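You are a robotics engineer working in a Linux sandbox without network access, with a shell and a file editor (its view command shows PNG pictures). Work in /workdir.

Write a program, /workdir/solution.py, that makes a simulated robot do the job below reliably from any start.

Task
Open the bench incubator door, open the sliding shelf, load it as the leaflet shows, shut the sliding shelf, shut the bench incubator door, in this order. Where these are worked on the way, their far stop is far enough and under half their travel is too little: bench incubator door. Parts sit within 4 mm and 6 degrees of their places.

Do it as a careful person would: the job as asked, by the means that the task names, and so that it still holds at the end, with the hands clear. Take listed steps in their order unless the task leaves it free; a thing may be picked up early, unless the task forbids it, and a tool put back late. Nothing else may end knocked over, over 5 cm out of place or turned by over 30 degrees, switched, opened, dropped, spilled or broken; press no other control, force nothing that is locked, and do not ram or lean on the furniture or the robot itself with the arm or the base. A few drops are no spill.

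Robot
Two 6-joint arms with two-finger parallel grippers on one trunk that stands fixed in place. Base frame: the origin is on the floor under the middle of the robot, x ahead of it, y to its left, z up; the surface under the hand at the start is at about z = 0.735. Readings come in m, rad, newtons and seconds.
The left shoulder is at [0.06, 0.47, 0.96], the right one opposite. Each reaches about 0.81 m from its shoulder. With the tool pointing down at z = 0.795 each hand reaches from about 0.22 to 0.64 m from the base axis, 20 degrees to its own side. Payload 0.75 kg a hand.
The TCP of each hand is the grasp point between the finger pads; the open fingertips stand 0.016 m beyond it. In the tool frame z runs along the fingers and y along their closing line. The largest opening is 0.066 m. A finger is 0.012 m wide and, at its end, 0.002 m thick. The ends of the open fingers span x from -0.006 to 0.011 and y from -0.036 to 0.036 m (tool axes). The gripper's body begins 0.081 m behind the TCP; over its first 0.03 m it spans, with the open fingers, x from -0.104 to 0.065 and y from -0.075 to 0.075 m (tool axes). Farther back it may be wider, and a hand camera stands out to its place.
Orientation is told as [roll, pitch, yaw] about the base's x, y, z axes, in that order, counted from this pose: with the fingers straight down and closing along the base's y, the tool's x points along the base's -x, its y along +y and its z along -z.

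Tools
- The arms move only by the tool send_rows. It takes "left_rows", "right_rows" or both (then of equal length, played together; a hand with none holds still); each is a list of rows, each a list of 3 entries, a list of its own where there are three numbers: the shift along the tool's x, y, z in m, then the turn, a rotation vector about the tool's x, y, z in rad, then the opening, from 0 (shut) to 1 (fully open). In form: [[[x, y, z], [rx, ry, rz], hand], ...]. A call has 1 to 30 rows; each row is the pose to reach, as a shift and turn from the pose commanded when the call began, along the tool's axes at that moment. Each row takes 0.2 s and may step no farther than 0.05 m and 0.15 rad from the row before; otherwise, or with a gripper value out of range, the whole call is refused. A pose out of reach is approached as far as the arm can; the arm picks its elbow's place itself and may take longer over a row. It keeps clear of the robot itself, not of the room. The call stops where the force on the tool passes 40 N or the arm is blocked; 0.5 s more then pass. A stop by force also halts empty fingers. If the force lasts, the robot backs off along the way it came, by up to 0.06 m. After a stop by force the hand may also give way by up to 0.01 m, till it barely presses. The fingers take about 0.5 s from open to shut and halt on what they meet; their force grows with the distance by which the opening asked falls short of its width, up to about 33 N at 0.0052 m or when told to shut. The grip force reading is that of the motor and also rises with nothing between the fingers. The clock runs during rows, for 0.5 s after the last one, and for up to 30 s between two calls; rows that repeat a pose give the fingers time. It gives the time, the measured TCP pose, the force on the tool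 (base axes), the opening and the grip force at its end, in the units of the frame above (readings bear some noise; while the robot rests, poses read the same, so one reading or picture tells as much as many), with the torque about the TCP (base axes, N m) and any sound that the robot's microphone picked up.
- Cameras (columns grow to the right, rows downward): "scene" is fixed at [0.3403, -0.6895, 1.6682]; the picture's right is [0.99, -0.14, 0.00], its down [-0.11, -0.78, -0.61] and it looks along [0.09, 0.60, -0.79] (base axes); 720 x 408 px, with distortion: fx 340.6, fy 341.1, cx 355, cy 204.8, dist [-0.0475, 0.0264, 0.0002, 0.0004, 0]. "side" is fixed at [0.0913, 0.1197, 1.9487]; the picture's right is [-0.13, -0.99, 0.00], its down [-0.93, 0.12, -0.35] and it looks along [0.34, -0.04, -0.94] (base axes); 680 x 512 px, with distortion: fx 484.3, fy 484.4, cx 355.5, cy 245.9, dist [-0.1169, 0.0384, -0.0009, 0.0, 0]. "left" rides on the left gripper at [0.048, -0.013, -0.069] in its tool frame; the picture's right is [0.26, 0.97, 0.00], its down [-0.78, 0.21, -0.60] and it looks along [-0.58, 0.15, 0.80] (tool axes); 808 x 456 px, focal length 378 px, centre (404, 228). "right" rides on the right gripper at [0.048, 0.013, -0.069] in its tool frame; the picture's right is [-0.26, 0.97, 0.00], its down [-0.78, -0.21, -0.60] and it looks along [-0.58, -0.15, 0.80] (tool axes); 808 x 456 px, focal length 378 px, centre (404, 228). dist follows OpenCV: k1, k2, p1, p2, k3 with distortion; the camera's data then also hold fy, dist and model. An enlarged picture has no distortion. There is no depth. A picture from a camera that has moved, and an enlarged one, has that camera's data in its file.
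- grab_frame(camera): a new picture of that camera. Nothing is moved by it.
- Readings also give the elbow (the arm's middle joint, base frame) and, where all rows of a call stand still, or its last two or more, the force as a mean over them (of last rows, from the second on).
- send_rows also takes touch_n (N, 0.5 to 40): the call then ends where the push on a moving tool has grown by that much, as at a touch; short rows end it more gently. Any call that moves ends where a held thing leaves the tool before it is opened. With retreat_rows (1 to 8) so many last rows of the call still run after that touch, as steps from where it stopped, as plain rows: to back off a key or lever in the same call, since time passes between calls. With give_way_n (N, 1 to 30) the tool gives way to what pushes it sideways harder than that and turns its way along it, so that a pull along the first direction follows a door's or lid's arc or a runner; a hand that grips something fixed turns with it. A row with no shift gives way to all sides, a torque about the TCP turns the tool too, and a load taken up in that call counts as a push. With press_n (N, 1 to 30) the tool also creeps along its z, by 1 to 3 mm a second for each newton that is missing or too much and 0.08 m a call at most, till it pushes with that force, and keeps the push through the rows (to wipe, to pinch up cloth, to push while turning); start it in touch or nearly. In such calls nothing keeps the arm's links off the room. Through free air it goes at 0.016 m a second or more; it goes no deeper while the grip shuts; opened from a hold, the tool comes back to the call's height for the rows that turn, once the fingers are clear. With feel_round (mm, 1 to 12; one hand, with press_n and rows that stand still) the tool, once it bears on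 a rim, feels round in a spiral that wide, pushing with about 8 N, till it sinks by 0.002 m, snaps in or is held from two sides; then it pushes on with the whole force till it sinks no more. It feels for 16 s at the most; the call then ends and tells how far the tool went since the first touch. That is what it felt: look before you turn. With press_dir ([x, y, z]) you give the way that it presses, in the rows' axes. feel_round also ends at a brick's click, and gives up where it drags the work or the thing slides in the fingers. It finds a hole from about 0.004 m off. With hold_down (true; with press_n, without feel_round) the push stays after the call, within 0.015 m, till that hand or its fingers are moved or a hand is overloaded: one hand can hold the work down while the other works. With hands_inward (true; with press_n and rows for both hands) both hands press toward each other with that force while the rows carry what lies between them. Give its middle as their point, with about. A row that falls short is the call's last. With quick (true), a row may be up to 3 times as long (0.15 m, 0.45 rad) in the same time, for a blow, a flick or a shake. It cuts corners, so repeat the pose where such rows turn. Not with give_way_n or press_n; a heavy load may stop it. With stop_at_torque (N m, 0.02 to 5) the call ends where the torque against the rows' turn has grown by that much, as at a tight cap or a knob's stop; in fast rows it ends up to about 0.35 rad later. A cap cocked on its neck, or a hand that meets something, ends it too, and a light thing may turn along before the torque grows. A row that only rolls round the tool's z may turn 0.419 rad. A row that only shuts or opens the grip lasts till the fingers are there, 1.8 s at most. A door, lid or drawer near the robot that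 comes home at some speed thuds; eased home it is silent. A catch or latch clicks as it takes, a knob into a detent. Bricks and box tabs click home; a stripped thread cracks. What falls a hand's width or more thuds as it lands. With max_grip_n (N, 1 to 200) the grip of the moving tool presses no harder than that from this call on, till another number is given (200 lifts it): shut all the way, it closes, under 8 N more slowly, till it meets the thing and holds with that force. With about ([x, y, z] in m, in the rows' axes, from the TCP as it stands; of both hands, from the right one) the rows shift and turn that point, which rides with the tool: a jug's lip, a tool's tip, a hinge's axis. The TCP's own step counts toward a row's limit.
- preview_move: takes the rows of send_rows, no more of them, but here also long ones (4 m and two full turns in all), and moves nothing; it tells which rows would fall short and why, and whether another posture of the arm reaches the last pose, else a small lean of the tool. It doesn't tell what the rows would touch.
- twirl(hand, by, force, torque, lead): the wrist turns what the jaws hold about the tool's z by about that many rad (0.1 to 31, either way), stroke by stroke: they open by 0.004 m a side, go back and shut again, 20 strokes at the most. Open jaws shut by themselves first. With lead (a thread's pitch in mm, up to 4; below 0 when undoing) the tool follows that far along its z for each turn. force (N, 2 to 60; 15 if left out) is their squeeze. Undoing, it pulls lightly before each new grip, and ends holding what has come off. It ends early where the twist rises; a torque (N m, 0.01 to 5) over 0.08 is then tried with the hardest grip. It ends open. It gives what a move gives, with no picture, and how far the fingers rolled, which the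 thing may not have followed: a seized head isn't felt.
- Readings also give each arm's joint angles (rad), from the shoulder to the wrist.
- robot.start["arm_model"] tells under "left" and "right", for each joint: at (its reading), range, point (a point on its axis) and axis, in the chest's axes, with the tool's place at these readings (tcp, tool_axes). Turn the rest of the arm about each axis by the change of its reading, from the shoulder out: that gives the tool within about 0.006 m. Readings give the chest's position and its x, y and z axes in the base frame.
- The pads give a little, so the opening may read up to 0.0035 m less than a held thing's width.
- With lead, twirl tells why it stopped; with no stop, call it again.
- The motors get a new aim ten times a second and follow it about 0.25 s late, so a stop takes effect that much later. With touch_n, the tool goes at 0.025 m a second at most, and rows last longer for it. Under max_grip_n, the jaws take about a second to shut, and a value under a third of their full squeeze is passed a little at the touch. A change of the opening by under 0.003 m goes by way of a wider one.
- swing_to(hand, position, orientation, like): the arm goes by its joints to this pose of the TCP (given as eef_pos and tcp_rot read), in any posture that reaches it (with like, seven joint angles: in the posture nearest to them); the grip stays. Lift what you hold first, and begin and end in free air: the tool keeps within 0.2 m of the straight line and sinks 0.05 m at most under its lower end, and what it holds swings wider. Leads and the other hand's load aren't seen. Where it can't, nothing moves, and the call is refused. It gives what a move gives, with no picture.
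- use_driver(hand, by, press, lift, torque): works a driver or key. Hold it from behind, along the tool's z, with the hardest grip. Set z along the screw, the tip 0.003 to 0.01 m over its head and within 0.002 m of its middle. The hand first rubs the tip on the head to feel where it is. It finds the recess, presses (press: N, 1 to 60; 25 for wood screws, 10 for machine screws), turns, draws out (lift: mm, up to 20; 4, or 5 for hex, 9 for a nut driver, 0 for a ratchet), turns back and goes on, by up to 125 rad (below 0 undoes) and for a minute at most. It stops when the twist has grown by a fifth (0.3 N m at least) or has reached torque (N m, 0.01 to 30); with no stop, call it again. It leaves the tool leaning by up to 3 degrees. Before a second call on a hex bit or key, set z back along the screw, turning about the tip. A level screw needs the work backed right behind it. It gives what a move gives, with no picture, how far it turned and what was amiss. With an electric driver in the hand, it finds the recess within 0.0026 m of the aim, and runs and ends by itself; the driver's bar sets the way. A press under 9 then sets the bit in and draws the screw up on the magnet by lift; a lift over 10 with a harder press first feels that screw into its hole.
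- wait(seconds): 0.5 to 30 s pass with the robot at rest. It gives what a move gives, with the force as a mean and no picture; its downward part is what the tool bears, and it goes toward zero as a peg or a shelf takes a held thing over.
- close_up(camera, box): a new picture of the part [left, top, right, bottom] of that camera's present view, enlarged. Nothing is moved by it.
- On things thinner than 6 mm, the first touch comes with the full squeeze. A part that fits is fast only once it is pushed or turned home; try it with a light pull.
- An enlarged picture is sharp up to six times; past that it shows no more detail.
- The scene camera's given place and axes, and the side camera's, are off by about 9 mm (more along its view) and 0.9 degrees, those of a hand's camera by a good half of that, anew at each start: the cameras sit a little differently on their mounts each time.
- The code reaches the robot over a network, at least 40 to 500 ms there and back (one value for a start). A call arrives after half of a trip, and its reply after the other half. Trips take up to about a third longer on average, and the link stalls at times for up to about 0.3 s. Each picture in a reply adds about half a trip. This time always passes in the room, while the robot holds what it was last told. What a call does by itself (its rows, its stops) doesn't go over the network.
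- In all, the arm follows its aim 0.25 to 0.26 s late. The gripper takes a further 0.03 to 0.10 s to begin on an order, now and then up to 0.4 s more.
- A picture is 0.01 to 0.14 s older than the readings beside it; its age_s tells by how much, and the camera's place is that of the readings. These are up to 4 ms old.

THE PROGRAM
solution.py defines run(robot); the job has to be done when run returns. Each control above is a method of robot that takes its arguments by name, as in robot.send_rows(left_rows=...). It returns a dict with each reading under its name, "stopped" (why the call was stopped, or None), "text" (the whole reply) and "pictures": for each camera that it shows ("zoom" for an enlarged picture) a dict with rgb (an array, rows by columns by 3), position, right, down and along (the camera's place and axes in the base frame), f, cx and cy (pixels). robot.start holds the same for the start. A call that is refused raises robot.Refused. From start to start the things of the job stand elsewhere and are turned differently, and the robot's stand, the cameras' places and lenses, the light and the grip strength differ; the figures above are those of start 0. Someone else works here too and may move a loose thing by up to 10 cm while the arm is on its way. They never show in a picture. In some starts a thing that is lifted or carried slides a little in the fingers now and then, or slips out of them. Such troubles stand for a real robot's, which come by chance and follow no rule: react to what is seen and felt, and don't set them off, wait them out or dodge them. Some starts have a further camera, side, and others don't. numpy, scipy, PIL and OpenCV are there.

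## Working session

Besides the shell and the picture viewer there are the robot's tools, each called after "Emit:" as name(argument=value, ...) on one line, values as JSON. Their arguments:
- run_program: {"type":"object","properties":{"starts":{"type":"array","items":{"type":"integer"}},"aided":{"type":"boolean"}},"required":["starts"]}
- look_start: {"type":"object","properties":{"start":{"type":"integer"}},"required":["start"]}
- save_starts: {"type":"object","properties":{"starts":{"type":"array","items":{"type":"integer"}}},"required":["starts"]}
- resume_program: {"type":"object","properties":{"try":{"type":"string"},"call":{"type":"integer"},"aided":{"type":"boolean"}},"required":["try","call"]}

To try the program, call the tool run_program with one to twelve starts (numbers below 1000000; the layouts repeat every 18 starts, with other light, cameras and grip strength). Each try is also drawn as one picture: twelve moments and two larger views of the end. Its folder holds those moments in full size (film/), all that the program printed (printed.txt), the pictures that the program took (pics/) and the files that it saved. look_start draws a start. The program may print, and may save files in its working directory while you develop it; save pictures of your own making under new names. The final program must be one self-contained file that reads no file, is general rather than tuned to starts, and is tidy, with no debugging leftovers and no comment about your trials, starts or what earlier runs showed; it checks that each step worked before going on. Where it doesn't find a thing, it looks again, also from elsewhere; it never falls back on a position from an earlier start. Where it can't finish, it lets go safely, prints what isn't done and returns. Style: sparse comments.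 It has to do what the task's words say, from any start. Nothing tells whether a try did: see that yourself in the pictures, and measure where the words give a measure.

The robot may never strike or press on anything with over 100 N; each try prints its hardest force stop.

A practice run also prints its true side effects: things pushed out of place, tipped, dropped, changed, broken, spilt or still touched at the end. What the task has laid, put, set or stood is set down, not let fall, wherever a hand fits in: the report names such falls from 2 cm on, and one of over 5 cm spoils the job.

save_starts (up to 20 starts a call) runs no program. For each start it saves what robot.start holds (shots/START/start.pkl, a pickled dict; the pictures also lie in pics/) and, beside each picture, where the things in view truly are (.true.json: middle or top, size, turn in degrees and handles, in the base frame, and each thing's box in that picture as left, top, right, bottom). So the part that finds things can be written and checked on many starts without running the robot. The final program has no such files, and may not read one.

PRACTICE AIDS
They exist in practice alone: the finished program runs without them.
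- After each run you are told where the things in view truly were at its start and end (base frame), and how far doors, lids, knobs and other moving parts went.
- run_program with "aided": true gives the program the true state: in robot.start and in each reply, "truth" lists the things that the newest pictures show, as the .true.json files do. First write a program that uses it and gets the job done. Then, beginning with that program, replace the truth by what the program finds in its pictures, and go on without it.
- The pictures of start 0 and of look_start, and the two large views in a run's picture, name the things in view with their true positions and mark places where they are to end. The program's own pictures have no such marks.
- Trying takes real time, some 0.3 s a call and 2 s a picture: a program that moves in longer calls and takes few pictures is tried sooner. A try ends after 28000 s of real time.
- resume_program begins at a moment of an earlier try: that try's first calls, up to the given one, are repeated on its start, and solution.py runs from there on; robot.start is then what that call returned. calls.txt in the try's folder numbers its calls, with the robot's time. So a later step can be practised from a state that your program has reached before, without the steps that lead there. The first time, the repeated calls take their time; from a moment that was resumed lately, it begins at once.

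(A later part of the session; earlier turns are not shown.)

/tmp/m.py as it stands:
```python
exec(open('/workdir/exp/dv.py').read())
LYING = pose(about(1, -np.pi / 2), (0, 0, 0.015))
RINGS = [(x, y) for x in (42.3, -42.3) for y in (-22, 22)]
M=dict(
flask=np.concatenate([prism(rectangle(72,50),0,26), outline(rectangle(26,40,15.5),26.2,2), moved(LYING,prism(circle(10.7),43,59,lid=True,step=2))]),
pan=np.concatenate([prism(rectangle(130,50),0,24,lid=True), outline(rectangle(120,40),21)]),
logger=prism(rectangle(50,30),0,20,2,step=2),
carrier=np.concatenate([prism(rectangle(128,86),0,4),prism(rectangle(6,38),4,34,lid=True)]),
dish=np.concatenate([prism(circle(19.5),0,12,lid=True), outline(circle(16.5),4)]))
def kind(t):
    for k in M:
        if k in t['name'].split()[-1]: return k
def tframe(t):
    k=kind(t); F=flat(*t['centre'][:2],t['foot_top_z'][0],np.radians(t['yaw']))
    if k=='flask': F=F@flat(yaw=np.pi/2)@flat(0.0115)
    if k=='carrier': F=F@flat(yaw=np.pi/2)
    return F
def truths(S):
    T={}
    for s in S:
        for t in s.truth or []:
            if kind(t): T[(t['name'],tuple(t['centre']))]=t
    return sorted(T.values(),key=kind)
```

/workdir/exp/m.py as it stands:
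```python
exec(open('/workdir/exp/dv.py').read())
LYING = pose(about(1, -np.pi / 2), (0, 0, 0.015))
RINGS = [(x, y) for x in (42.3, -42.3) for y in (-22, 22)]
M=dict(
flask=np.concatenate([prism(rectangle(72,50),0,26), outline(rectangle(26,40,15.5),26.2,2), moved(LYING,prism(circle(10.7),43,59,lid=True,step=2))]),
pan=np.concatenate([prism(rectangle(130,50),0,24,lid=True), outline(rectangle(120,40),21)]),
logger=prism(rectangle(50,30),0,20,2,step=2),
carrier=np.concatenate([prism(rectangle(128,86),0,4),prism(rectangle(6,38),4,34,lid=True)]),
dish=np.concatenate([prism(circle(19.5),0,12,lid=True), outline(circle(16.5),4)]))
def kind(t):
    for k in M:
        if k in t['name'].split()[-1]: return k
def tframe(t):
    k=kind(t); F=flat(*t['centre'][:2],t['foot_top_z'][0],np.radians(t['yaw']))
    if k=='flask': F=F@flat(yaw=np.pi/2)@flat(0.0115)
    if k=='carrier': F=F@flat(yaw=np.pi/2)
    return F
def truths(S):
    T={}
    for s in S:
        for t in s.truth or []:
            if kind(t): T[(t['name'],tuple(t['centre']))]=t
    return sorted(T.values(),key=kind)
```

```bash
cd /workdir; cat src/g_plan.py; cat exp/around.py
```

```text
# ---------------------------------------------------------------- planning

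ROOMY = 0.012
TOUCHING = 500
DOOR_OPEN, DOOR_ENOUGH, DOOR_SHUT = np.radians([80, 78, 0.8])
SHELF_OUT, SHELF_ENOUGH = 0.201, 0.192
LEVERS = np.array([0.55, 0.5, 0.4, 0.22, 0.22, 0.11])


class Thing:
    def __init__(self, kind, frame):
        self.kind, self.frame = kind, frame
        self.lost = self.seated = False

    @property
    def solid(self):
        return carry(self.frame, self.kind.solid)

    @property
    def fallen(self):
        return self.frame[2, 2] < 0.5

    @property
    def points(self):
        return carry(self.frame, self.kind.edges[::5, 0])


class Bench:
    """Where everything is believed to be."""

    def __init__(self, cabinet):
        self.cabinet = cabinet
        self.angle, self.deck = 0.0, self.deck_at(0)
        self.things, self.tray, self.seen_high = [], join(), 0.0

    def door_at(self, angle):
        return self.cabinet @ flat(-0.0038, -0.17, 0, angle)

    def deck_at(self, out):
        return self.cabinet @ flat(0.1187 - out, 0, TABLE + DECK_HEIGHT - self.cabinet[2, 3])

    @property
    def out(self):
        return -(inverse(self.deck_at(0)) @ self.deck)[0, 3]

    def bearing(self, tool):
        """The angle of the door at which its handle would be at this hand."""
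        x, y = (inverse(self.door_at(0)) @ tool)[:2, 3]
        return np.arctan2(-x, y)

    def on_shelf(self, thing):
        return thing.frame[2, 3] > self.deck[2, 3] - 0.01

    def slide(self, deck):
        for thing in filter(self.on_shelf, self.things):
            thing.frame = deck @ inverse(self.deck) @ thing.frame
        self.deck = deck

    def with_deck(self, deck):
        other = copy.copy(self)
        other.things = [copy.copy(thing) if self.on_shelf(thing) else thing for thing in self.things]
        other.slide(deck)
        return other

    def opened(self, out, angle=DOOR_OPEN):
        later = self.with_deck(self.deck_at(out))
        later.angle = angle
        return later

    def fittings(self):
        return join(carry(self.door_at(self.angle), join(DOOR, DOOR_HANDLE)),
                    carry(self.deck, join(SHELF, SHELF_HANDLE)))

    def furniture(self):
        return join(GROUND, self.tray, carry(self.cabinet, join(ROOM, CABINET)), self.fittings())

    def solids(self, without=None):
        return join(self.furniture(), *[thing.solid for thing in self.things if thing is not without])

    def fit(self, thing, shots, doubt):
        tilt, spin = 12 * doubt * self.on_shelf(thing), 20 * doubt * (thing.fallen or not thing.kind.round)
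        spread = [doubt, doubt, 0.002 + tilt / 25, tilt, tilt, spin]
        fit = thing.kind.fit(thing.frame, shots, spread, self.solids(thing), flat(*thing.frame[:3, 3]))
        dbg('    fit', thing.kind.name, len(shots), round(fit.support, 2), fit.count, fit.change * 1e3, 'off', off(thing.kind, fit.frame))  # DEV
        return fit

    def refit(self, thing, shots, doubt):
        fit = self.fit(thing, shots, doubt)
        if fit.support > GOOD_FIT:
            thing.frame, thing.lost = fit.frame, False
            heights = thing.solid[..., 2].min() - TABLE - np.array([0, TRAY_HEIGHT, DECK_HEIGHT])
            thing.frame[2, 3] -= heights[np.abs(heights) < 0.003].sum()
        return fit.support > GOOD_FIT

    def refit_shelf(self, shots, spread, shifts=(0,)):
        """The shelf's height is known, so what the pictures add to it is noted as their error."""
        guesses = [self.deck @ flat(shift) for shift in shifts]
        for _ in range(2):
            fit = best_fit(Fit(SHELF_EDGES, deck, shots, spread, self.with_deck(deck).solids()) for deck in guesses)
            guesses = [fit.frame]
        dbg('    shelf', len(shots), round(fit.support, 2), fit.count, (fit.frame - self.deck)[:3, 3] * 1e3, off(None, fit.frame), moving())  # DEV
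        if fit.support > POOR_FIT:
            self.seen_high = (fit.frame - self.deck)[2, 3]
            self.slide(shifted(fit.frame, -self.seen_high * UP))
        return fit.support > POOR_FIT

    def misses(self, thing, shot, blockers):
        """Whether a picture has a good view of a thing's place, and the thing is not there."""
        blockers, sight = join(blockers, self.solids(thing)), shot.eye - thing.frame[:3, 3]
        if norm(sight) > 0.3 or unit(sight)[2] < 0.6 or shot.shows(thing.points, blockers).mean() < 0.4:
            return False
        fit = thing.kind.fit(thing.frame, [shot], [0.003, 0.003, 0.002, 0, 0, 0.03], blockers,
                             flat(*thing.frame[:3, 3]))
        if fit.support < GOOD_FIT: dbg('    MISSES?', thing.kind.name, round(fit.support, 2), fit.count, sight, off(thing.kind, thing.frame))  # DEV
        return fit.count > 30 and fit.support < POOR_FIT


class Seat:
    """A place in the leaflet's load, on the shelf or on what is in another seat."""

    def __init__(self, kind, nest, offset, base=None):
        self.kind, self.nest, self.offset, self.base = kind, NESTS[nest], offset, base
        self.depth = WELL_DEPTH if base else self.nest.height - offset[2, 3]
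        self.filled, self.slack = False, flat()

    def frame(self, bench):
        return (self.base.frame(bench) @ self.base.slack if self.base else bench.deck @ self.nest.frame) @ self.offset

    def takes(self, thing, bench):
        """Whether a thing sits flat in this seat, and if so, where within its play."""
        offset = min(inverse(self.frame(bench)) @ thing.frame @ self.kind.turns, key=lambda way: abs(yaw_of(way)))
        errors = (carry(offset, self.kind.solid) - self.kind.solid).reshape(-1, 3)
        dbg('    CHECK', off(self.kind, thing.frame), 'seat', off(self.kind, self.frame(bench)), 'err', errors.mean(0) * 1e3, errors[:, 2].max() * 1e3, thing.lost)  # DEV
        self.filled = thing.seated = (not thing.lost and errors[:, 2].max() < min(self.depth, 0.0045)
                                      and norm(errors.mean(0)[:2]) < (0.006 if thing.seated else 0.004))
        if self.filled:
            self.slack = flat(*offset[:2, 3], 0, yaw_of(offset))
            thing.frame = self.frame(bench) @ self.slack
        return self.filled

    def goal(self, bench):
        """Where a full grip can bring the thing: above the pan's seat there is only room for a pinch."""
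        return bench.deck @ PAN_WAY[0] if self.kind is PAN else self.frame(bench)


def leaflet():
    carrier, across = Seat(CARRIER, "carrier", flat()), flat(yaw=np.pi / 2)
    return [Seat(PAN, "pan", flat(-0.0006) @ across), Seat(LOGGER, "logger", across), carrier,
            *[Seat(DISH, "carrier", flat(*well), carrier) for well in WELLS],
            *[Seat(kind, name, flat(z=0.026 * level)) for name, kind in FLASKS.items() for level in range(3)]]


def shifted(frames, shifts):
    return frames + pose(np.zeros(np.shape(shifts) + (3,)), shifts) * [[1], [1], [1], [0]]


def hazard(arm, tools, gap, world, load=join(), roomy=ROOMY):
    """How risky each pose of the hand is; over TOUCHING where it is out of reach or touches something."""
    q = arm.angles(tools)
    allowed = arm.allows(q)
    result, q = np.full(allowed.shape, 10.0 * TOUCHING), q[allowed]
    costs = 60 * (0.55 - q[:, 4]).clip(0) + 70 * (0.8 - q[:, 2] + arm.crook).clip(0)
    costs += 40 * (0.15 - np.minimum(q - arm.limits[:, 0], arm.limits[:, 1] - q)).clip(0).sum(1)
    for first in range(0, len(q), 1000):
        solids = arm_solids(arm, q[first:first + 1000], min(gap, SPAN), load)
        room = clearance(solids.reshape(-1, 1, 8, 3), world, roomy).reshape(solids.shape[:2])
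        costs[first:first + 1000] += (17 * (1 - room / roomy) ** 3 + TOUCHING * (room < 0.0005)).sum(1)
    result[allowed] = costs
    return result


def way_out(arm, tool, gap, world, length, load=join()):
    """The pose that the roomiest straight move of this length, more or less upward, leads to."""
    ways = unit(np.vstack([UP, -tool[:3, 2], *[np.c_[circle(lean, count=12), np.ones(12)] for lean in (0.3, 0.8, 2)]]))
    tools = shifted(tool, ways[:, None] * np.linspace(0, length, int(length / 0.005))[1:, None])
    return tools[np.argmin(hazard(arm, tools, gap, world, load).mean(1) + 0.7 * (np.arange(len(ways)) > 1)), -1]


def depth_of(kind, frame, world):
    """How far a thing has to rise to be above whatever hems it in."""
    lifts = np.arange(0.004, 0.075, 0.001)
    free = clearance(carry(frame, kind.solid) + lifts[:, None, None, None] * UP, world) > 0.0035
    return lifts[free.argmax()]


def levelled(arm, q, up, wanted):
    """Joint angles with the hand tipped about the wrist, so that its direction up points as wanted."""
    tool, points, _ = arm.frames(q)
    now = tool[:, :3, :3] @ up
    axis = np.cross(now, wanted)
    spin = unit(axis) * np.arctan2(norm(axis), (now * wanted).sum(1))[:, None]
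    rotation = Rotation.from_rotvec(spin).as_matrix() @ tool[:, :3, :3]
    return arm.angles(pose(rotation, points[:, 5] + arm.hand * rotation[..., 2]))


class Roadmap:
    """Legs through free air between two sets of joint angles. A load, whose upward axis is up, stays level."""

    def __init__(self, arm, ends, gap, world, load=join(), up=None):
        self.arm, self.ends, self.gap, self.world, self.load, self.up = arm, np.array(ends), gap, world, load, up
        self.at_ends = self.room(self.ends)

    def room(self, q):
        return clearance(arm_solids(self.arm, q, self.gap, self.load), self.world, 0.03)

    def free(self, q, margin):
        near_ends = (self.at_ends - 0.001 + 0.07 * norm((q[:, None] - self.ends) * LEVERS)).min(1)
        return self.arm.allows(q, 0.06) & (self.room(q) > np.minimum(margin, near_ends))

    def leg(self, first, last):
        share = np.linspace(0, 1, 3 + int(norm((last - first) * LEVERS) / 0.008))[:, None]
        q = first + share * (last - first)
        if self.up is None:
            return q
        ups = self.arm.forward([first, last])[:, :3, :3] @ self.up
        return levelled(self.arm, q, self.up, unit(ups[0] + share * (ups[1] - ups[0])))

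    def passable(self, leg, margin):
        return (np.abs(np.diff(leg, axis=0)).max() < 0.25 and self.free(leg[::6], margin).all()
                and self.free(leg, margin).all())

    def stops(self, count, daring):
        share = RANDOM.uniform(-1.5, 2.5, (count, 1)).clip(0, 1)
        noise = RANDOM.normal(size=(count, 6)) / LEVERS * RANDOM.choice([0, 0.2, 1], (count, 1)) * daring
        tools = self.arm.forward(self.ends[0] + share * (self.ends[1] - self.ends[0]) + noise)
        q = self.arm.angles(shifted(tools, RANDOM.uniform(0, (1.06 - tools[:, 2, 3:]).clip(0.03)) * UP))
        return q if self.up is None else levelled(self.arm, q, self.up, UP)

    def search(self, nodes, margin):
        costs = norm((nodes[:, None] - nodes) * LEVERS) + 0.1
        legs = {}
        for _ in range(2000):
            before, chain = dijkstra(costs, indices=1, return_predecessors=True)[1], [0]
            while before[chain[-1]] >= 0:
                chain.append(before[chain[-1]])
            for a, b in itertools.pairwise(chain):
                if (a, b) not in legs:
                    q = self.leg(nodes[a], nodes[b])
                    if not self.passable(q, margin):
                        costs[a, b] = costs[b, a] = 0
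                        break
                    legs[a, b] = q
            else:
                return [legs[pair] for pair in itertools.pairwise(chain)]
        return []

    def exits(self, end, stops, margin):
        """Corners of ways from an end to some of the stops, found by growing branches toward them."""
        branches, found = [[end]], []
        for number, stop in enumerate(stops):
            branch = min(branches[:1 + number % 3 * len(stops)], key=lambda way: norm((way[-1] - stop) * LEVERS))
            q = self.leg(branch[-1], stop)
            free = self.free(q[:20], margin)
            free = self.free(q, margin) if free.all() else free
            if free.all():
                found.append(branch[1:] + [stop])
                if len(found) == 4:
                    break
            elif free.argmin() > 3:
                branches.append(branch + [q[free.argmin() - 2]])
        return [corner for way in found for corner in way]

    def peril(self, leg):
        """How badly the load would fare if it slipped out on a leg: high up, or near the table's edge."""
        x, _, z, _ = (self.arm.forward(leg) @ np.r_[self.load[0].mean(0), 1]).T
        perils = 0.04 + np.abs(z - TABLE - 0.08) + 8 * (0.025 + 0.3 * (z - TABLE) + TABLE_EDGE - x).clip(0)
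        return perils.mean() * (norm((leg[-1] - leg[0]) * LEVERS) + 0.025)

    def safer(self, legs):
        """Add, move and drop corners at random, wherever that lessens the peril."""
        perils = [self.peril(leg) for leg in legs]
        for _ in range(700):
            first = RANDOM.integers(len(legs))
            part = slice(first, first + RANDOM.integers(1, 4))
            q = np.concatenate(legs[part])
            tool = self.arm.forward(RANDOM.choice(q))
            *shift, yaw = RANDOM.normal(0, [1, 1, 1, 5]) * RANDOM.choice([0.02, 0.05, 0.1])
            corner = self.arm.angles(pose(about(2, yaw) @ tool[:3, :3], tool[:3, 3] + shift))
            if self.arm.allows(corner):
                others = [self.leg(q[0], corner), self.leg(corner, q[-1])]
                lesser = [self.peril(leg) for leg in others]
                if sum(lesser) < 0.99 * sum(perils[part]) and all(self.passable(leg, 0.02) for leg in others):
                    legs[part], perils[part] = others, lesser
        return legs

    def legs(self):
        legs = self.search(self.ends, 0.02)
        for margin, daring in ((0.02, 0.05), (0.015, 0.1), (0.011, 0.07), (0.008, 0.15), (0.005, 0.1)):
            if legs:
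                break
            stops = self.stops(200, daring)
            stops = stops[self.free(stops, margin)]
            exits = [self.exits(end, stops[30:], margin) for end in self.ends]
            if all(exits):
                legs = self.search(np.vstack([self.ends, *exits, stops[:30]]), margin)
        if not legs:
            raise Retry(f"no free way for the {self.arm.name} arm")
        return legs if self.up is None else self.safer(legs)


def hold_costs(kind, holds, frames, world, seated=False):
    """The hazard of each hold (arm, grasp) at each frame, for each of the thing's equal turns."""
    frames, costs = frames[..., None, :, :] @ kind.turns, []
    for arm, grasp in holds:
        tools = grasp.on(frames)
        cost = hazard(arm, tools, grasp.ajar if seated else grasp.wide, world)
        usable = cost < TOUCHING
        if not seated:
            cost[usable] += np.max([hazard(arm, shifted(tools[usable], lift * UP), grasp.width, world).clip(0, most)
                                    for lift, most in ((0.015, 200), (0.035, 100), (0.06, 60))], 0)
        costs.append(cost)
    return np.array(costs)


def in_the_open(kind, spots, world):
    """At which spots a thing can be lifted straight up, clear of everything."""
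    solids = kind.solid @ np.swapaxes(spots[:, None, :3, :3], 2, 3) + spots[:, None, None, :3, 3]
    return np.all([clearance(solids + lift * UP, world) > 0.013 for lift in (0.016, 0.05, 0.08, 0.11)], 0)


def free_spots(kind, world, lie, tray):
    yaws = np.arange(0, 2 * np.pi / (len(kind.turns) if abs(lie[2, 2]) > 0.5 else 1) - 0.01, np.pi / 8)
    spots = np.array([flat(x, y, TABLE, yaw) for x in np.r_[0.235:0.3:0.01, 0.315:0.56:0.02]
                      for y in np.arange(-0.5, 0.66, 0.025) for yaw in yaws])[::1 if abs(lie[2, 2]) > 0.5 else 5] @ lie
    corners = spots[:, :2, :3] @ kind.solid.reshape(-1, 3).T + spots[:, :2, 3:]
    low, high = corners.min(2), corners.max(2)
    spots[((low > tray[0, 0, :2] + 0.02) & (high < tray[0, -1, :2] - 0.02)).all(1), 2, 3] += kind.raised
    spots = spots[low[:, 0] > TABLE_EDGE + 0.01]
    spots = spots[in_the_open(kind, spots, world)]
    if not len(spots):
        raise Retry(f"there is no free spot for the {kind.name}")
    return spots


def from_above(kind, lie, tool):
    """Whether a hand that holds a thing so stays off the floor with the thing in this lie."""
    return any(carry(frame, PALM)[..., 2].min() > 0.006 for frame in lie @ kind.turns @ tool)


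class Move:
    """One carry: which arm takes the thing, how, and to which spot on the table (None: to its goal)."""

    def __init__(self, cost, thing, hold, spot=None):
        self.cost, self.thing, (self.arm, self.grasp), self.spot = cost, thing, hold, spot


class Router:
    """Ways to bring a thing to a goal, directly or by setting it down for another hold."""

    def __init__(self, arms, thing, goal, now, later, keep_clear=join()):
        self.thing, self.goal, self.keep_clear, self.tray = thing, goal, keep_clear, now.tray
        self.now, self.later = now.solids(thing), later.solids(thing)
        self.holds = list(itertools.product(arms, thing.kind.grasps))
        self.own = np.array([grasp.cost for _, grasp in self.holds])
        self.here = hold_costs(thing.kind, self.holds, thing.frame, self.now).min(1)
        self.there = 2 * hold_costs(thing.kind, self.holds, goal, self.later, True).min(1)
        self.there += [50 * (arm.side < 0) for arm, _ in self.holds]

    def direct(self):
        costs = self.here + self.own + self.there
        return Move(costs.min(), self.thing, self.holds[costs.argmin()])

    def best_at(self, spots, costs, world):
        order = np.argsort(costs.reshape(2, -1))[:, :5] + [[0], [len(costs) // 2]]
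        order = order[costs[order] <= max(TOUCHING, costs.min())]
        totals = hold_costs(self.thing.kind, [self.holds[k] for k in order], spots, world).min(2) + costs[order, None]
        return totals.min(0), order[totals.argmin(0)]

    def barred(self, lie):
        return np.array([0 if from_above(self.thing.kind, lie, grasp.tool) else TOUCHING for _, grasp in self.holds])

    def relay(self, lie=flat()):
        spots = free_spots(self.thing.kind, join(self.now, self.thing.solid, self.keep_clear), lie, self.tray)
        first, choice = self.best_at(spots, self.here + self.own + self.barred(lie), self.now)
        first += 15 + 10 * (norm((spots - self.thing.frame)[:, :2, 3]) + norm((spots - self.goal)[:, :2, 3]))
        first += 100 * (TABLE_EDGE + 0.12 - spots[:, 0, 3]).clip(0)
        usable = first <= max(TOUCHING, first.min())
        spots, first, choice = spots[usable], first[usable], choice[usable]
        placer = self.holds[self.there.argmin()][0]
        regripped = self.there.min() + np.array([80 if arm is placer else 160 for arm, _ in self.holds])
        for onward in (self.there, regripped):
            costs = first + self.best_at(spots, onward + self.own, self.later)[0]
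            if costs.min() < TOUCHING:
                break
        return Move(costs.min(), self.thing, self.holds[choice[costs.argmin()]], spots[costs.argmin()])

    def righting(self):
        """The carry that leaves a fallen thing nearest to upright, and fit for the next quarter turn."""
        lies = self.thing.kind.lies
        for lie in [lie for lie in lies if lie[2, 2] > self.thing.frame[2, 2] - 0.6]:
            self.there = self.barred(lie) + self.barred(lies[int(lie[2, 2] < -0.5)])
            move = self.relay(lie)
            if move.cost < TOUCHING:
                break
        return move
import glob,os,cv2,numpy as np,sys
def pics(run):
    fs=sorted((f for f in glob.glob(f'/workdir/runs/{run}/pics/*.png') if '/000_' not in f),key=lambda f:int(os.path.basename(f).split('_')[0]))
    cs=[int(l.split()[0]) for l in open(f'/workdir/runs/{run}/calls.txt') if 'grab_frame' in l]
    assert len(fs)==len(cs),(len(fs),len(cs)); return list(zip(cs,fs))
rows=[]
for a in sys.argv[1:]:
    run,c=a.split('@'); P=pics(run); i=next(k for k,(n,_) in enumerate(P) if n>int(c)); row=[]
    for n,f in [P[min(k,len(P)-1)] for k in (i-2,i-1,i,i+3,i+5)]:
        im=cv2.resize(cv2.imread(f),(396,223),interpolation=cv2.INTER_AREA); cv2.putText(im,f'{run[-3:]} call {n} {f[-9:-4]}',(5,18),0,.55,(0,255,255),2); row.append(im)
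    rows.append(np.hstack(row))
cv2.imwrite('/workdir/v/around.png',np.vstack(rows))
```

```bash
cd /workdir; cut -c1-150 runs/042_start344/calls.txt | awk 'NR>360' | awk '{printf "%s | ", $0; if (NR%4==0) print ""}' | cut -c1-260 | head -120
```

```text
361 809.5 s send_rows | 362 810.6 s send_rows | 363 812.3 s send_rows | 364 814.0 s send_rows | 
365 816.3 s send_rows | 366 817.6 s send_rows | 367 817.8 s grab_frame | 368 821.0 s send_rows | 
369 821.2 s grab_frame | 370 836.6 s send_rows | 371 840.5 s send_rows | 372 841.5 s send_rows | 
373 841.7 s grab_frame | 374 845.4 s send_rows | 375 845.6 s grab_frame | 376 847.7 s send_rows | 
377 848.7 s send_rows | 378 850.4 s send_rows | 379 852.1 s send_rows | 380 852.3 s grab_frame | 
381 853.9 s send_rows | 382 858.0 s send_rows | 383 860.5 s send_rows | 384 863.8 s send_rows | 
385 870.5 s send_rows | 386 872.1 s send_rows | 387 874.1 s send_rows | 388 874.3 s grab_frame | 
389 876.0 s send_rows | 390 877.0 s send_rows | 391 877.9 s send_rows | 392 879.0 s send_rows | 
393 880.8 s send_rows | 394 884.0 s send_rows | 395 889.7 s send_rows | 396 894.4 s send_rows | 
397 894.6 s grab_frame | 398 901.5 s send_rows | 399 903.8 s send_rows | 400 904.0 s grab_frame | 
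401 905.9 s send_rows | 402 907.5 s send_rows | 403 909.0 s send_rows | 404 909.2 s grab_frame | 
405 910.9 s send_rows | 406 914.8 s send_rows | 407 917.9 s send_rows | 408 919.4 s send_rows | 
409 919.6 s grab_frame | 410 921.3 s send_rows | 411 921.5 s grab_frame | 412 924.3 s send_rows | 
413 927.0 s send_rows | 414 928.5 s send_rows | 415 928.7 s grab_frame | 416 929.8 s send_rows | 
417 930.9 s send_rows | 418 932.6 s send_rows | 419 935.0 s send_rows | 420 936.2 s send_rows | 
421 936.4 s grab_frame | 422 939.3 s send_rows | 423 939.5 s grab_frame | 424 954.0 s send_rows | 
425 957.1 s send_rows | 426 961.2 s send_rows | 427 962.3 s send_rows | 428 962.5 s grab_frame | 
429 966.0 s send_rows | 430 966.2 s grab_frame | 431 968.8 s send_rows | 432 969.0 s grab_frame | 
433 971.3 s send_rows | 434 975.3 s send_rows | 435 979.2 s send_rows | 436 979.4 s grab_frame | 
437 983.3 s send_rows | 438 986.8 s send_rows | 439 987.0 s grab_frame | 440 989.0 s send_rows | 
441 990.7 s send_rows | 442 992.4 s send_rows | 443 992.6 s grab_frame | 444 993.7 s send_rows | 
445 994.6 s send_rows | 446 996.5 s send_rows | 447 996.7 s grab_frame | 448 998.8 s send_rows | 
449 1002.1 s send_rows | 450 1002.3 s grab_frame | 451 1004.4 s send_rows | 452 1005.7 s send_rows | 
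453 1006.6 s send_rows | 454 1007.7 s send_rows | 455 1009.9 s send_rows | 456 1015.2 s send_rows | 
457 1017.7 s send_rows | 458 1018.6 s send_rows | 459 1018.8 s grab_frame | 460 1022.6 s send_rows | 
461 1022.8 s grab_frame | 462 1027.4 s send_rows | 463 1027.6 s grab_frame | 464 1039.6 s send_rows | 
465 1043.4 s send_rows | 466 1043.6 s grab_frame | 467 1046.9 s send_rows | 468 1049.5 s send_rows | 
469 1049.8 s grab_frame | 470 1052.0 s send_rows | 471 1053.6 s send_rows | 472 1055.5 s send_rows | 
473 1055.7 s grab_frame | 474 1056.7 s send_rows | 475 1057.7 s send_rows | 476 1059.6 s send_rows | 
477 1059.8 s grab_frame | 478 1061.9 s send_rows | 479 1065.0 s send_rows | 480 1065.2 s grab_frame | 
481 1067.2 s send_rows | 482 1068.5 s send_rows | 483 1069.4 s send_rows | 484 1070.5 s send_rows | 
485 1072.7 s send_rows | 486 1078.6 s send_rows | 487 1081.7 s send_rows | 488 1082.8 s send_rows | 
489 1083.0 s grab_frame | 490 1086.4 s send_rows | 491 1086.6 s grab_frame | 492 1089.2 s send_rows | 
493 1089.4 s grab_frame | 494 1101.7 s send_rows | 495 1104.0 s send_rows | 496 1106.8 s send_rows | 
497 1112.2 s send_rows | 498 1112.5 s grab_frame | 499 1118.1 s send_rows | 500 1119.4 s send_rows | 
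501 1119.6 s grab_frame | 502 1121.7 s send_rows | 503 1122.8 s send_rows | 504 1124.5 s send_rows | 
505 1124.7 s grab_frame | 506 1125.8 s send_rows | 507 1126.7 s send_rows | 508 1128.4 s send_rows | 
509 1128.6 s grab_frame | 510 1130.5 s send_rows | 511 1134.1 s send_rows | 512 1136.4 s send_rows | 
513 1136.6 s grab_frame | 514 1138.8 s send_rows | 515 1140.3 s send_rows | 516 1141.2 s send_rows | 
517 1142.3 s send_rows | 518 1144.4 s send_rows | 519 1148.6 s send_rows | 520 1152.7 s send_rows | 
521 1153.8 s send_rows | 522 1154.0 s grab_frame | 523 1157.2 s send_rows | 524 1157.4 s grab_frame | 
525 1160.0 s send_rows | 526 1160.2 s grab_frame | 527 1171.5 s send_rows | 528 1177.2 s send_rows | 
529 1179.5 s send_rows | 530 1179.7 s grab_frame | 531 1181.6 s send_rows | 532 1186.9 s send_rows | 
533 1187.1 s grab_frame | 534 1189.2 s send_rows | 535 1190.3 s send_rows | 536 1192.0 s send_rows | 
537 1192.2 s grab_frame | 538 1193.2 s send_rows | 539 1194.1 s send_rows | 540 1195.8 s send_rows | 
541 1196.0 s grab_frame | 542 1198.0 s send_rows | 543 1201.6 s send_rows | 544 1201.8 s grab_frame | 
545 1204.0 s send_rows | 546 1205.3 s send_rows | 547 1206.3 s send_rows | 548 1207.4 s send_rows | 
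549 1209.6 s send_rows | 550 1213.9 s send_rows | 551 1217.4 s send_rows | 552 1218.5 s send_rows | 
553 1218.7 s grab_frame | 554 1222.1 s send_rows | 555 1222.2 s grab_frame | 556 1224.8 s send_rows | 
557 1225.1 s grab_frame | 558 1235.8 s send_rows | 559 1238.3 s send_rows | 560 1243.8 s send_rows | 
561 1244.0 s grab_frame | 562 1249.5 s send_rows | 563 1252.0 s send_rows | 564 1252.2 s grab_frame | 
565 1254.3 s send_rows | 566 1255.9 s send_rows | 567 1257.6 s send_rows | 568 1257.8 s grab_frame | 
569 1258.8 s send_rows | 570 1259.8 s send_rows | 571 1261.5 s send_rows | 572 1261.7 s grab_frame | 
573 1263.6 s send_rows | 574 1267.0 s send_rows | 575 1269.3 s send_rows | 576 1269.5 s grab_frame | 
577 1271.7 s send_rows | 578 1273.0 s send_rows | 579 1274.2 s send_rows | 580 1275.2 s send_rows | 
581 1277.3 s send_rows | 582 1281.2 s send_rows | 583 1285.9 s send_rows | 584 1287.0 s send_rows | 
585 1287.2 s grab_frame | 586 1290.4 s send_rows | 587 1290.6 s grab_frame | 588 1295.2 s send_rows | 
589 1295.4 s grab_frame | 590 1308.5 s send_rows | 591 1311.6 s send_rows | 592 1311.8 s grab_frame | 
593 1316.3 s send_rows | 594 1316.5 s grab_frame | 595 1318.8 s send_rows | 596 1319.9 s send_rows | 
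597 1321.0 s send_rows | 598 1322.9 s send_rows | 599 1323.1 s grab_frame | 600 1324.1 s send_rows | 
601 1325.0 s send_rows | 602 1326.9 s send_rows | 603 1327.1 s grab_frame | 604 1329.2 s send_rows | 
605 1335.3 s send_rows | 606 1341.0 s send_rows | 607 1341.2 s grab_frame | 608 1343.2 s send_rows | 
609 1344.6 s send_rows | 610 1345.5 s send_rows | 611 1346.6 s send_rows | 612 1348.7 s send_rows | 
613 1352.0 s send_rows | 614 1355.3 s send_rows | 615 1357.6 s send_rows | 616 1358.9 s send_rows | 
617 1359.0 s grab_frame | 618 1362.1 s send_rows | 619 1362.3 s grab_frame | 620 1369.1 s send_rows | 
621 1370.3 s send_rows | 622 1370.5 s grab_frame | 623 1383.5 s send_rows | 624 1387.4 s send_rows | 
625 1389.7 s send_rows | 626 1389.9 s grab_frame | 627 1391.8 s send_rows | 628 1398.5 s send_rows | 
629 1399.5 s send_rows | 630 1399.7 s grab_frame | 631 1401.8 s send_rows | 632 1403.4 s send_rows | 
633 1405.1 s send_rows | 634 1405.3 s grab_frame | 635 1406.3 s send_rows | 636 1407.3 s send_rows | 
637 1409.1 s send_rows | 638 1409.2 s grab_frame | 639 1411.2 s send_rows | 640 1417.3 s send_rows | 
641 1422.8 s send_rows | 642 1423.0 s grab_frame | 643 1424.9 s send_rows | 644 1426.2 s send_rows | 
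645 1427.1 s send_rows | 646 1428.0 s send_rows | 647 1429.8 s send_rows | 648 1433.5 s send_rows | 
649 1437.2 s send_rows | 650 1438.4 s send_rows | 651 1438.6 s grab_frame | 652 1441.8 s send_rows | 
653 1442.0 s grab_frame | 654 1445.5 s send_rows | 655 1447.2 s send_rows | 656 1447.4 s grab_frame | 
657 1458.3 s send_rows | 658 1462.7 s send_rows | 659 1462.8 s grab_frame | 660 1468.9 s send_rows | 
661 1469.1 s grab_frame | 662 1471.0 s send_rows | 663 1472.5 s send_rows | 664 1474.3 s send_rows | 
665 1474.4 s grab_frame | 666 1475.5 s send_rows | 667 1476.5 s send_rows | 668 1478.3 s send_rows | 
669 1478.5 s grab_frame | 670 1480.3 s send_rows | 671 1483.6 s send_rows | 672 1483.8 s grab_frame | 
673 1485.7 s send_rows | 674 1487.0 s send_rows | 675 1488.1 s send_rows | 676 1489.0 s send_rows | 
677 1490.1 s send_rows | 678 1491.8 s send_rows | 679 1497.7 s send_rows | 680 1500.2 s send_rows | 
681 1501.3 s send_rows | 682 1501.5 s grab_frame | 683 1505.2 s send_rows | 684 1505.3 s grab_frame | 
685 1509.7 s send_rows | 686 1509.9 s grab_frame | 687 1526.1 s send_rows | 688 1528.8 s send_rows | 
689 1529.0 s grab_frame | 690 1535.5 s send_rows | 691 1535.7 s grab_frame | 692 1537.7 s send_rows | 
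693 1538.8 s send_rows | 694 1540.5 s send_rows | 695 1540.7 s grab_frame | 696 1541.7 s send_rows | 
697 1542.6 s send_rows | 698 1544.3 s send_rows | 699 1544.5 s grab_frame | 700 1546.5 s send_rows | 
701 1552.0 s send_rows | 702 1558.7 s send_rows | 703 1559.8 s send_rows | 704 1561.5 s send_rows | 
705 1561.7 s grab_frame | 706 1563.7 s send_rows | 707 1565.0 s send_rows | 708 1566.1 s send_rows | 
709 1567.0 s send_rows | 710 1568.1 s send_rows | 711 1569.8 s send_rows | 712 1573.5 s send_rows | 
713 1578.2 s send_rows | 714 1580.9 s send_rows | 715 1582.0 s send_rows | 716 1582.2 s grab_frame | 
717 1585.0 s send_rows | 718 1585.2 s grab_frame | 719 1589.3 s send_rows | 720 1589.5 s grab_frame | 
721 1603.7 s send_rows | 722 1606.6 s send_rows | 723 1606.8 s grab_frame | 724 1613.5 s send_rows | 
725 1613.7 s grab_frame | 726 1615.8 s send_rows | 727 1617.4 s send_rows | 728 1619.1 s send_rows | 
729 1619.4 s grab_frame | 730 1620.4 s send_rows | 731 1621.3 s send_rows | 732 1623.0 s send_rows | 
733 1623.2 s grab_frame | 734 1625.2 s send_rows | 735 1631.3 s send_rows | 736 1633.4 s send_rows | 
737 1639.3 s send_rows | 738 1641.2 s send_rows | 739 1641.4 s grab_frame | 740 1643.5 s send_rows | 
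741 1644.8 s send_rows | 742 1645.8 s send_rows | 743 1646.9 s send_rows | 744 1648.8 s send_rows | 
745 1653.7 s send_rows | 
```

```bash
cd /workdir; python3 exp/around.py 042_start344@380 042_start344@410 042_start344@444 042_start344@474 042_start344@600 042_start344@730; cat exp/p1.py; cat exp/mock.py
```

```text
import sys,pickle,glob; sys.path.insert(0,'/workdir')
import solution as S; from solution import *
S.dbg=lambda *a:None
np.set_printoptions(precision=1,suppress=True,linewidth=200)
class R: pass
def load(run, call=None):
    start,log=pickle.load(open(f'/workdir/runs/{run}/log.pkl','rb'))
    r=R(); r.start=start; r.Refused=Exception; job=Job(r)
    fs=sorted(glob.glob(f'/workdir/runs/{run}/state_*.pkl'),key=lambda f:int(f.split('_')[-2]))
    sts=[pickle.load(open(f,'rb')) for f in fs]
    st=[s for s in sts if s['step']==5][0] if call is None else [s for s,f in zip(sts,fs) if int(f.split('_')[-2])<=call][-1]
    b=job.bench=job.left.bench=job.right.bench=Bench(st['bench']['cabinet']); vars(b).update(st['bench'])
    b.things=[Thing({k.name:k for k in STOCK}[n],f) for n,f in st['things']]
    for h,v in zip(job.hands,st['hands']): vars(h).update(v)
    return job,log
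PARTS=['f1a','f1b','f2a','f2b','rail','motor','d405','cam','w1','w2','fo1','fo2']
def rooms(h,q,gap,b,load=join()):
    sol=arm_solids(h,q[None],gap)[0]
    groups={'cab':carry(b.cabinet,CABINET),'shelf':carry(b.deck,SHELF)}
    out=[]
    for g,w in groups.items():
        c=clearance(sol[:,None],w,0.02)*1e3
        out+=[f'{g}-{p}:{x:.1f}' for p,x in zip(PARTS,c) if x<9]
    return ' '.join(out)
if __name__=='__main__':
    for run,calls in (('038_start305',(267,274,283)),('033_start217',(210,218,226,292)),('038_start306',(276,)),('038_start310',(234,))):
        job,log=load(run); h=job.left; b=job.bench
        print(run,'out',round(b.out,4))
        for c in calls:
            for k in (c-3,c-2):
                h.link.readings=log[k]['read']
                print(' ',k+1,log[k]['name'],h.tool[:3,3]*1e3,h.force,np.array(h.link.readings['left_ft_torque']),rooms(h,h.q,0.0024,b))
    for y0 in (0,0.05):
      for out in (0.2,0.196,0.192,0.188):
        b=Bench(flat(0.51,y0,TABLE)).opened(out); F=leaflet()[0].frame(b)
        print(y0,out,[rooms(h,h.angles(shifted(F@PAN_PINCH.tool,z*UP)),g,b) for z,g in ((0,0.0024),(0.019,0.0024),(0,0.0164))])
exec(open('/workdir/exp/m.py').read())
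sys.path.insert(0,'/workdir'); import tr
OUT=float(os.environ.get('OUT',.195))
V=int(os.environ.get('V',0))
def dbg(*a):
    if V>1: print(*a)
def off(*a): return ''
def moving(): return ''
def say(m):
    ST['moves']+=1; ST['worst']=max(ST['worst'],m.cost)
    if V: print(f'{time.process_time():.0f}s',m.thing.kind.name,m.arm.name,round(m.cost),m.grasp.args,m.thing.frame[:2,3],None if m.spot is None else (m.spot[:2,3],round(yaw_of(m.spot),2)),flush=True)
def kind_of(t):
    return {'dish':DISH,'pan':PAN,'logger':LOGGER,'carrier':CARRIER}.get(kind(t)) or FLASKS['orange' if 'orange' in t['name'] else 'blue']
Hand.q=property(lambda s:getattr(s,'aimed',np.zeros(6)))
Hand.gap=property(lambda s:s.opening if s.opening>0 else s.next_gap)
def _play(s,path,**k): ST['rows']+=len(path)+5; s.aimed=path[-1]
Hand.play=_play
Hand.force=np.zeros(3)
Hand.send=lambda s,o,**k:None
Hand.resync=lambda s:None
Hand.aim=lambda s,g,p:setattr(s,'aimed',s.angles(g))
Hand.dip=lambda s,z:s.line(shifted(s.tool,(z-s.tool[2,3]+.002)*UP))
Hand.look=lambda s:(ST.__setitem__('pics',ST['pics']+1),s.open_shot.stand(s.tool))[1]
class Fit:
    def __init__(s,e,g,*a,**k): s.frame,s.support,s.count,s.change=g,.7,100,np.zeros(6)
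_pick=Hand.pick
def pick(s,t,g): s.next_gap=g.width; _pick(s,t,g)
Hand.pick=pick
_sd=Hand.set_down
def sd(s,f,*a): _sd(s,f,*a)
Hand.set_down=sd
Arm.correct=lambda s:None
def settle(s,seat,t,h): t.frame=seat.frame(s.bench); return seat.takes(t,s.bench)
_legs=Roadmap.search
def legs(s,n,m):
    t=time.process_time(); r=_legs(s,n,m)
    if V and (m<.02 or time.process_time()-t>1): print('      search',m,len(r),round(time.process_time()-t,1),s.at_ends*1e3)
    if r: ST['margin']=min(ST['margin'],m)
    return r
Roadmap.search=legs
def mkjob(n):
    global ST; ST=dict(rows=0,pics=0,moves=0,worst=0,margin=1)
    st=start(n); J=Job(FR(st)); T=tr.truth(n); y0=[t for t in T if 'door' in t['name']][0]['pivot'][1]+.17
    b=Bench(flat(.51,y0,.735)); b.things=[Thing(kind_of(t),tframe(t)) for t in T if kind(t)]
    fl=join(*[t.solid for t in b.things if t.kind in FLASKS.values()]).reshape(-1,3)*1000
    b.tray=block(*np.c_[fl.min(0)-20,fl.max(0)+20][:2],(0,759))
    J.bench=J.left.bench=J.right.bench=b
    for h in J.hands: h.aimed=h.angles(h.rest); h.open_shot=Shot(h,st['pictures'][h.name]); h.next_gap=.011
    return J
def whole(n):
    J=mkjob(n); t=time.process_time()
    def g():
        for h in J.hands: h.next_gap=.011
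    try:
        K=int(os.environ.get('K',0))
        if K:
            b=J.bench; b.angle=DOOR_OPEN; b.deck=b.deck_at(OUT); J.drawn=OUT
            for s in J.seats[:K]: settle(J,s,J.loose(s.kind)[0],None)
            for s in J.seats[K:]: J.fill(s)
            raise Retry('ok')
        J.make_room(); g(); J.open_door(); J.bench.angle=DOOR_OPEN; J.make_room(); g(); J.open_shelf(); J.bench.slide(J.bench.deck_at(OUT)); J.drawn=OUT
        for s in J.seats: J.fill(s)
        J.review()
        g(); J.slide_shelf([.005,0]); J.shut_door(); r='ok'
    except Retry as e: r=e
    print(n,r,ST,round(time.process_time()-t),flush=True)
Job.open_door=lambda s:(s.swing_door(s.left,[s.halfway()]),s.swing_door(s.right,[DOOR_OPEN]))
if __name__=='__main__':
    for n in sys.argv[1:]: whole(int(n))
```

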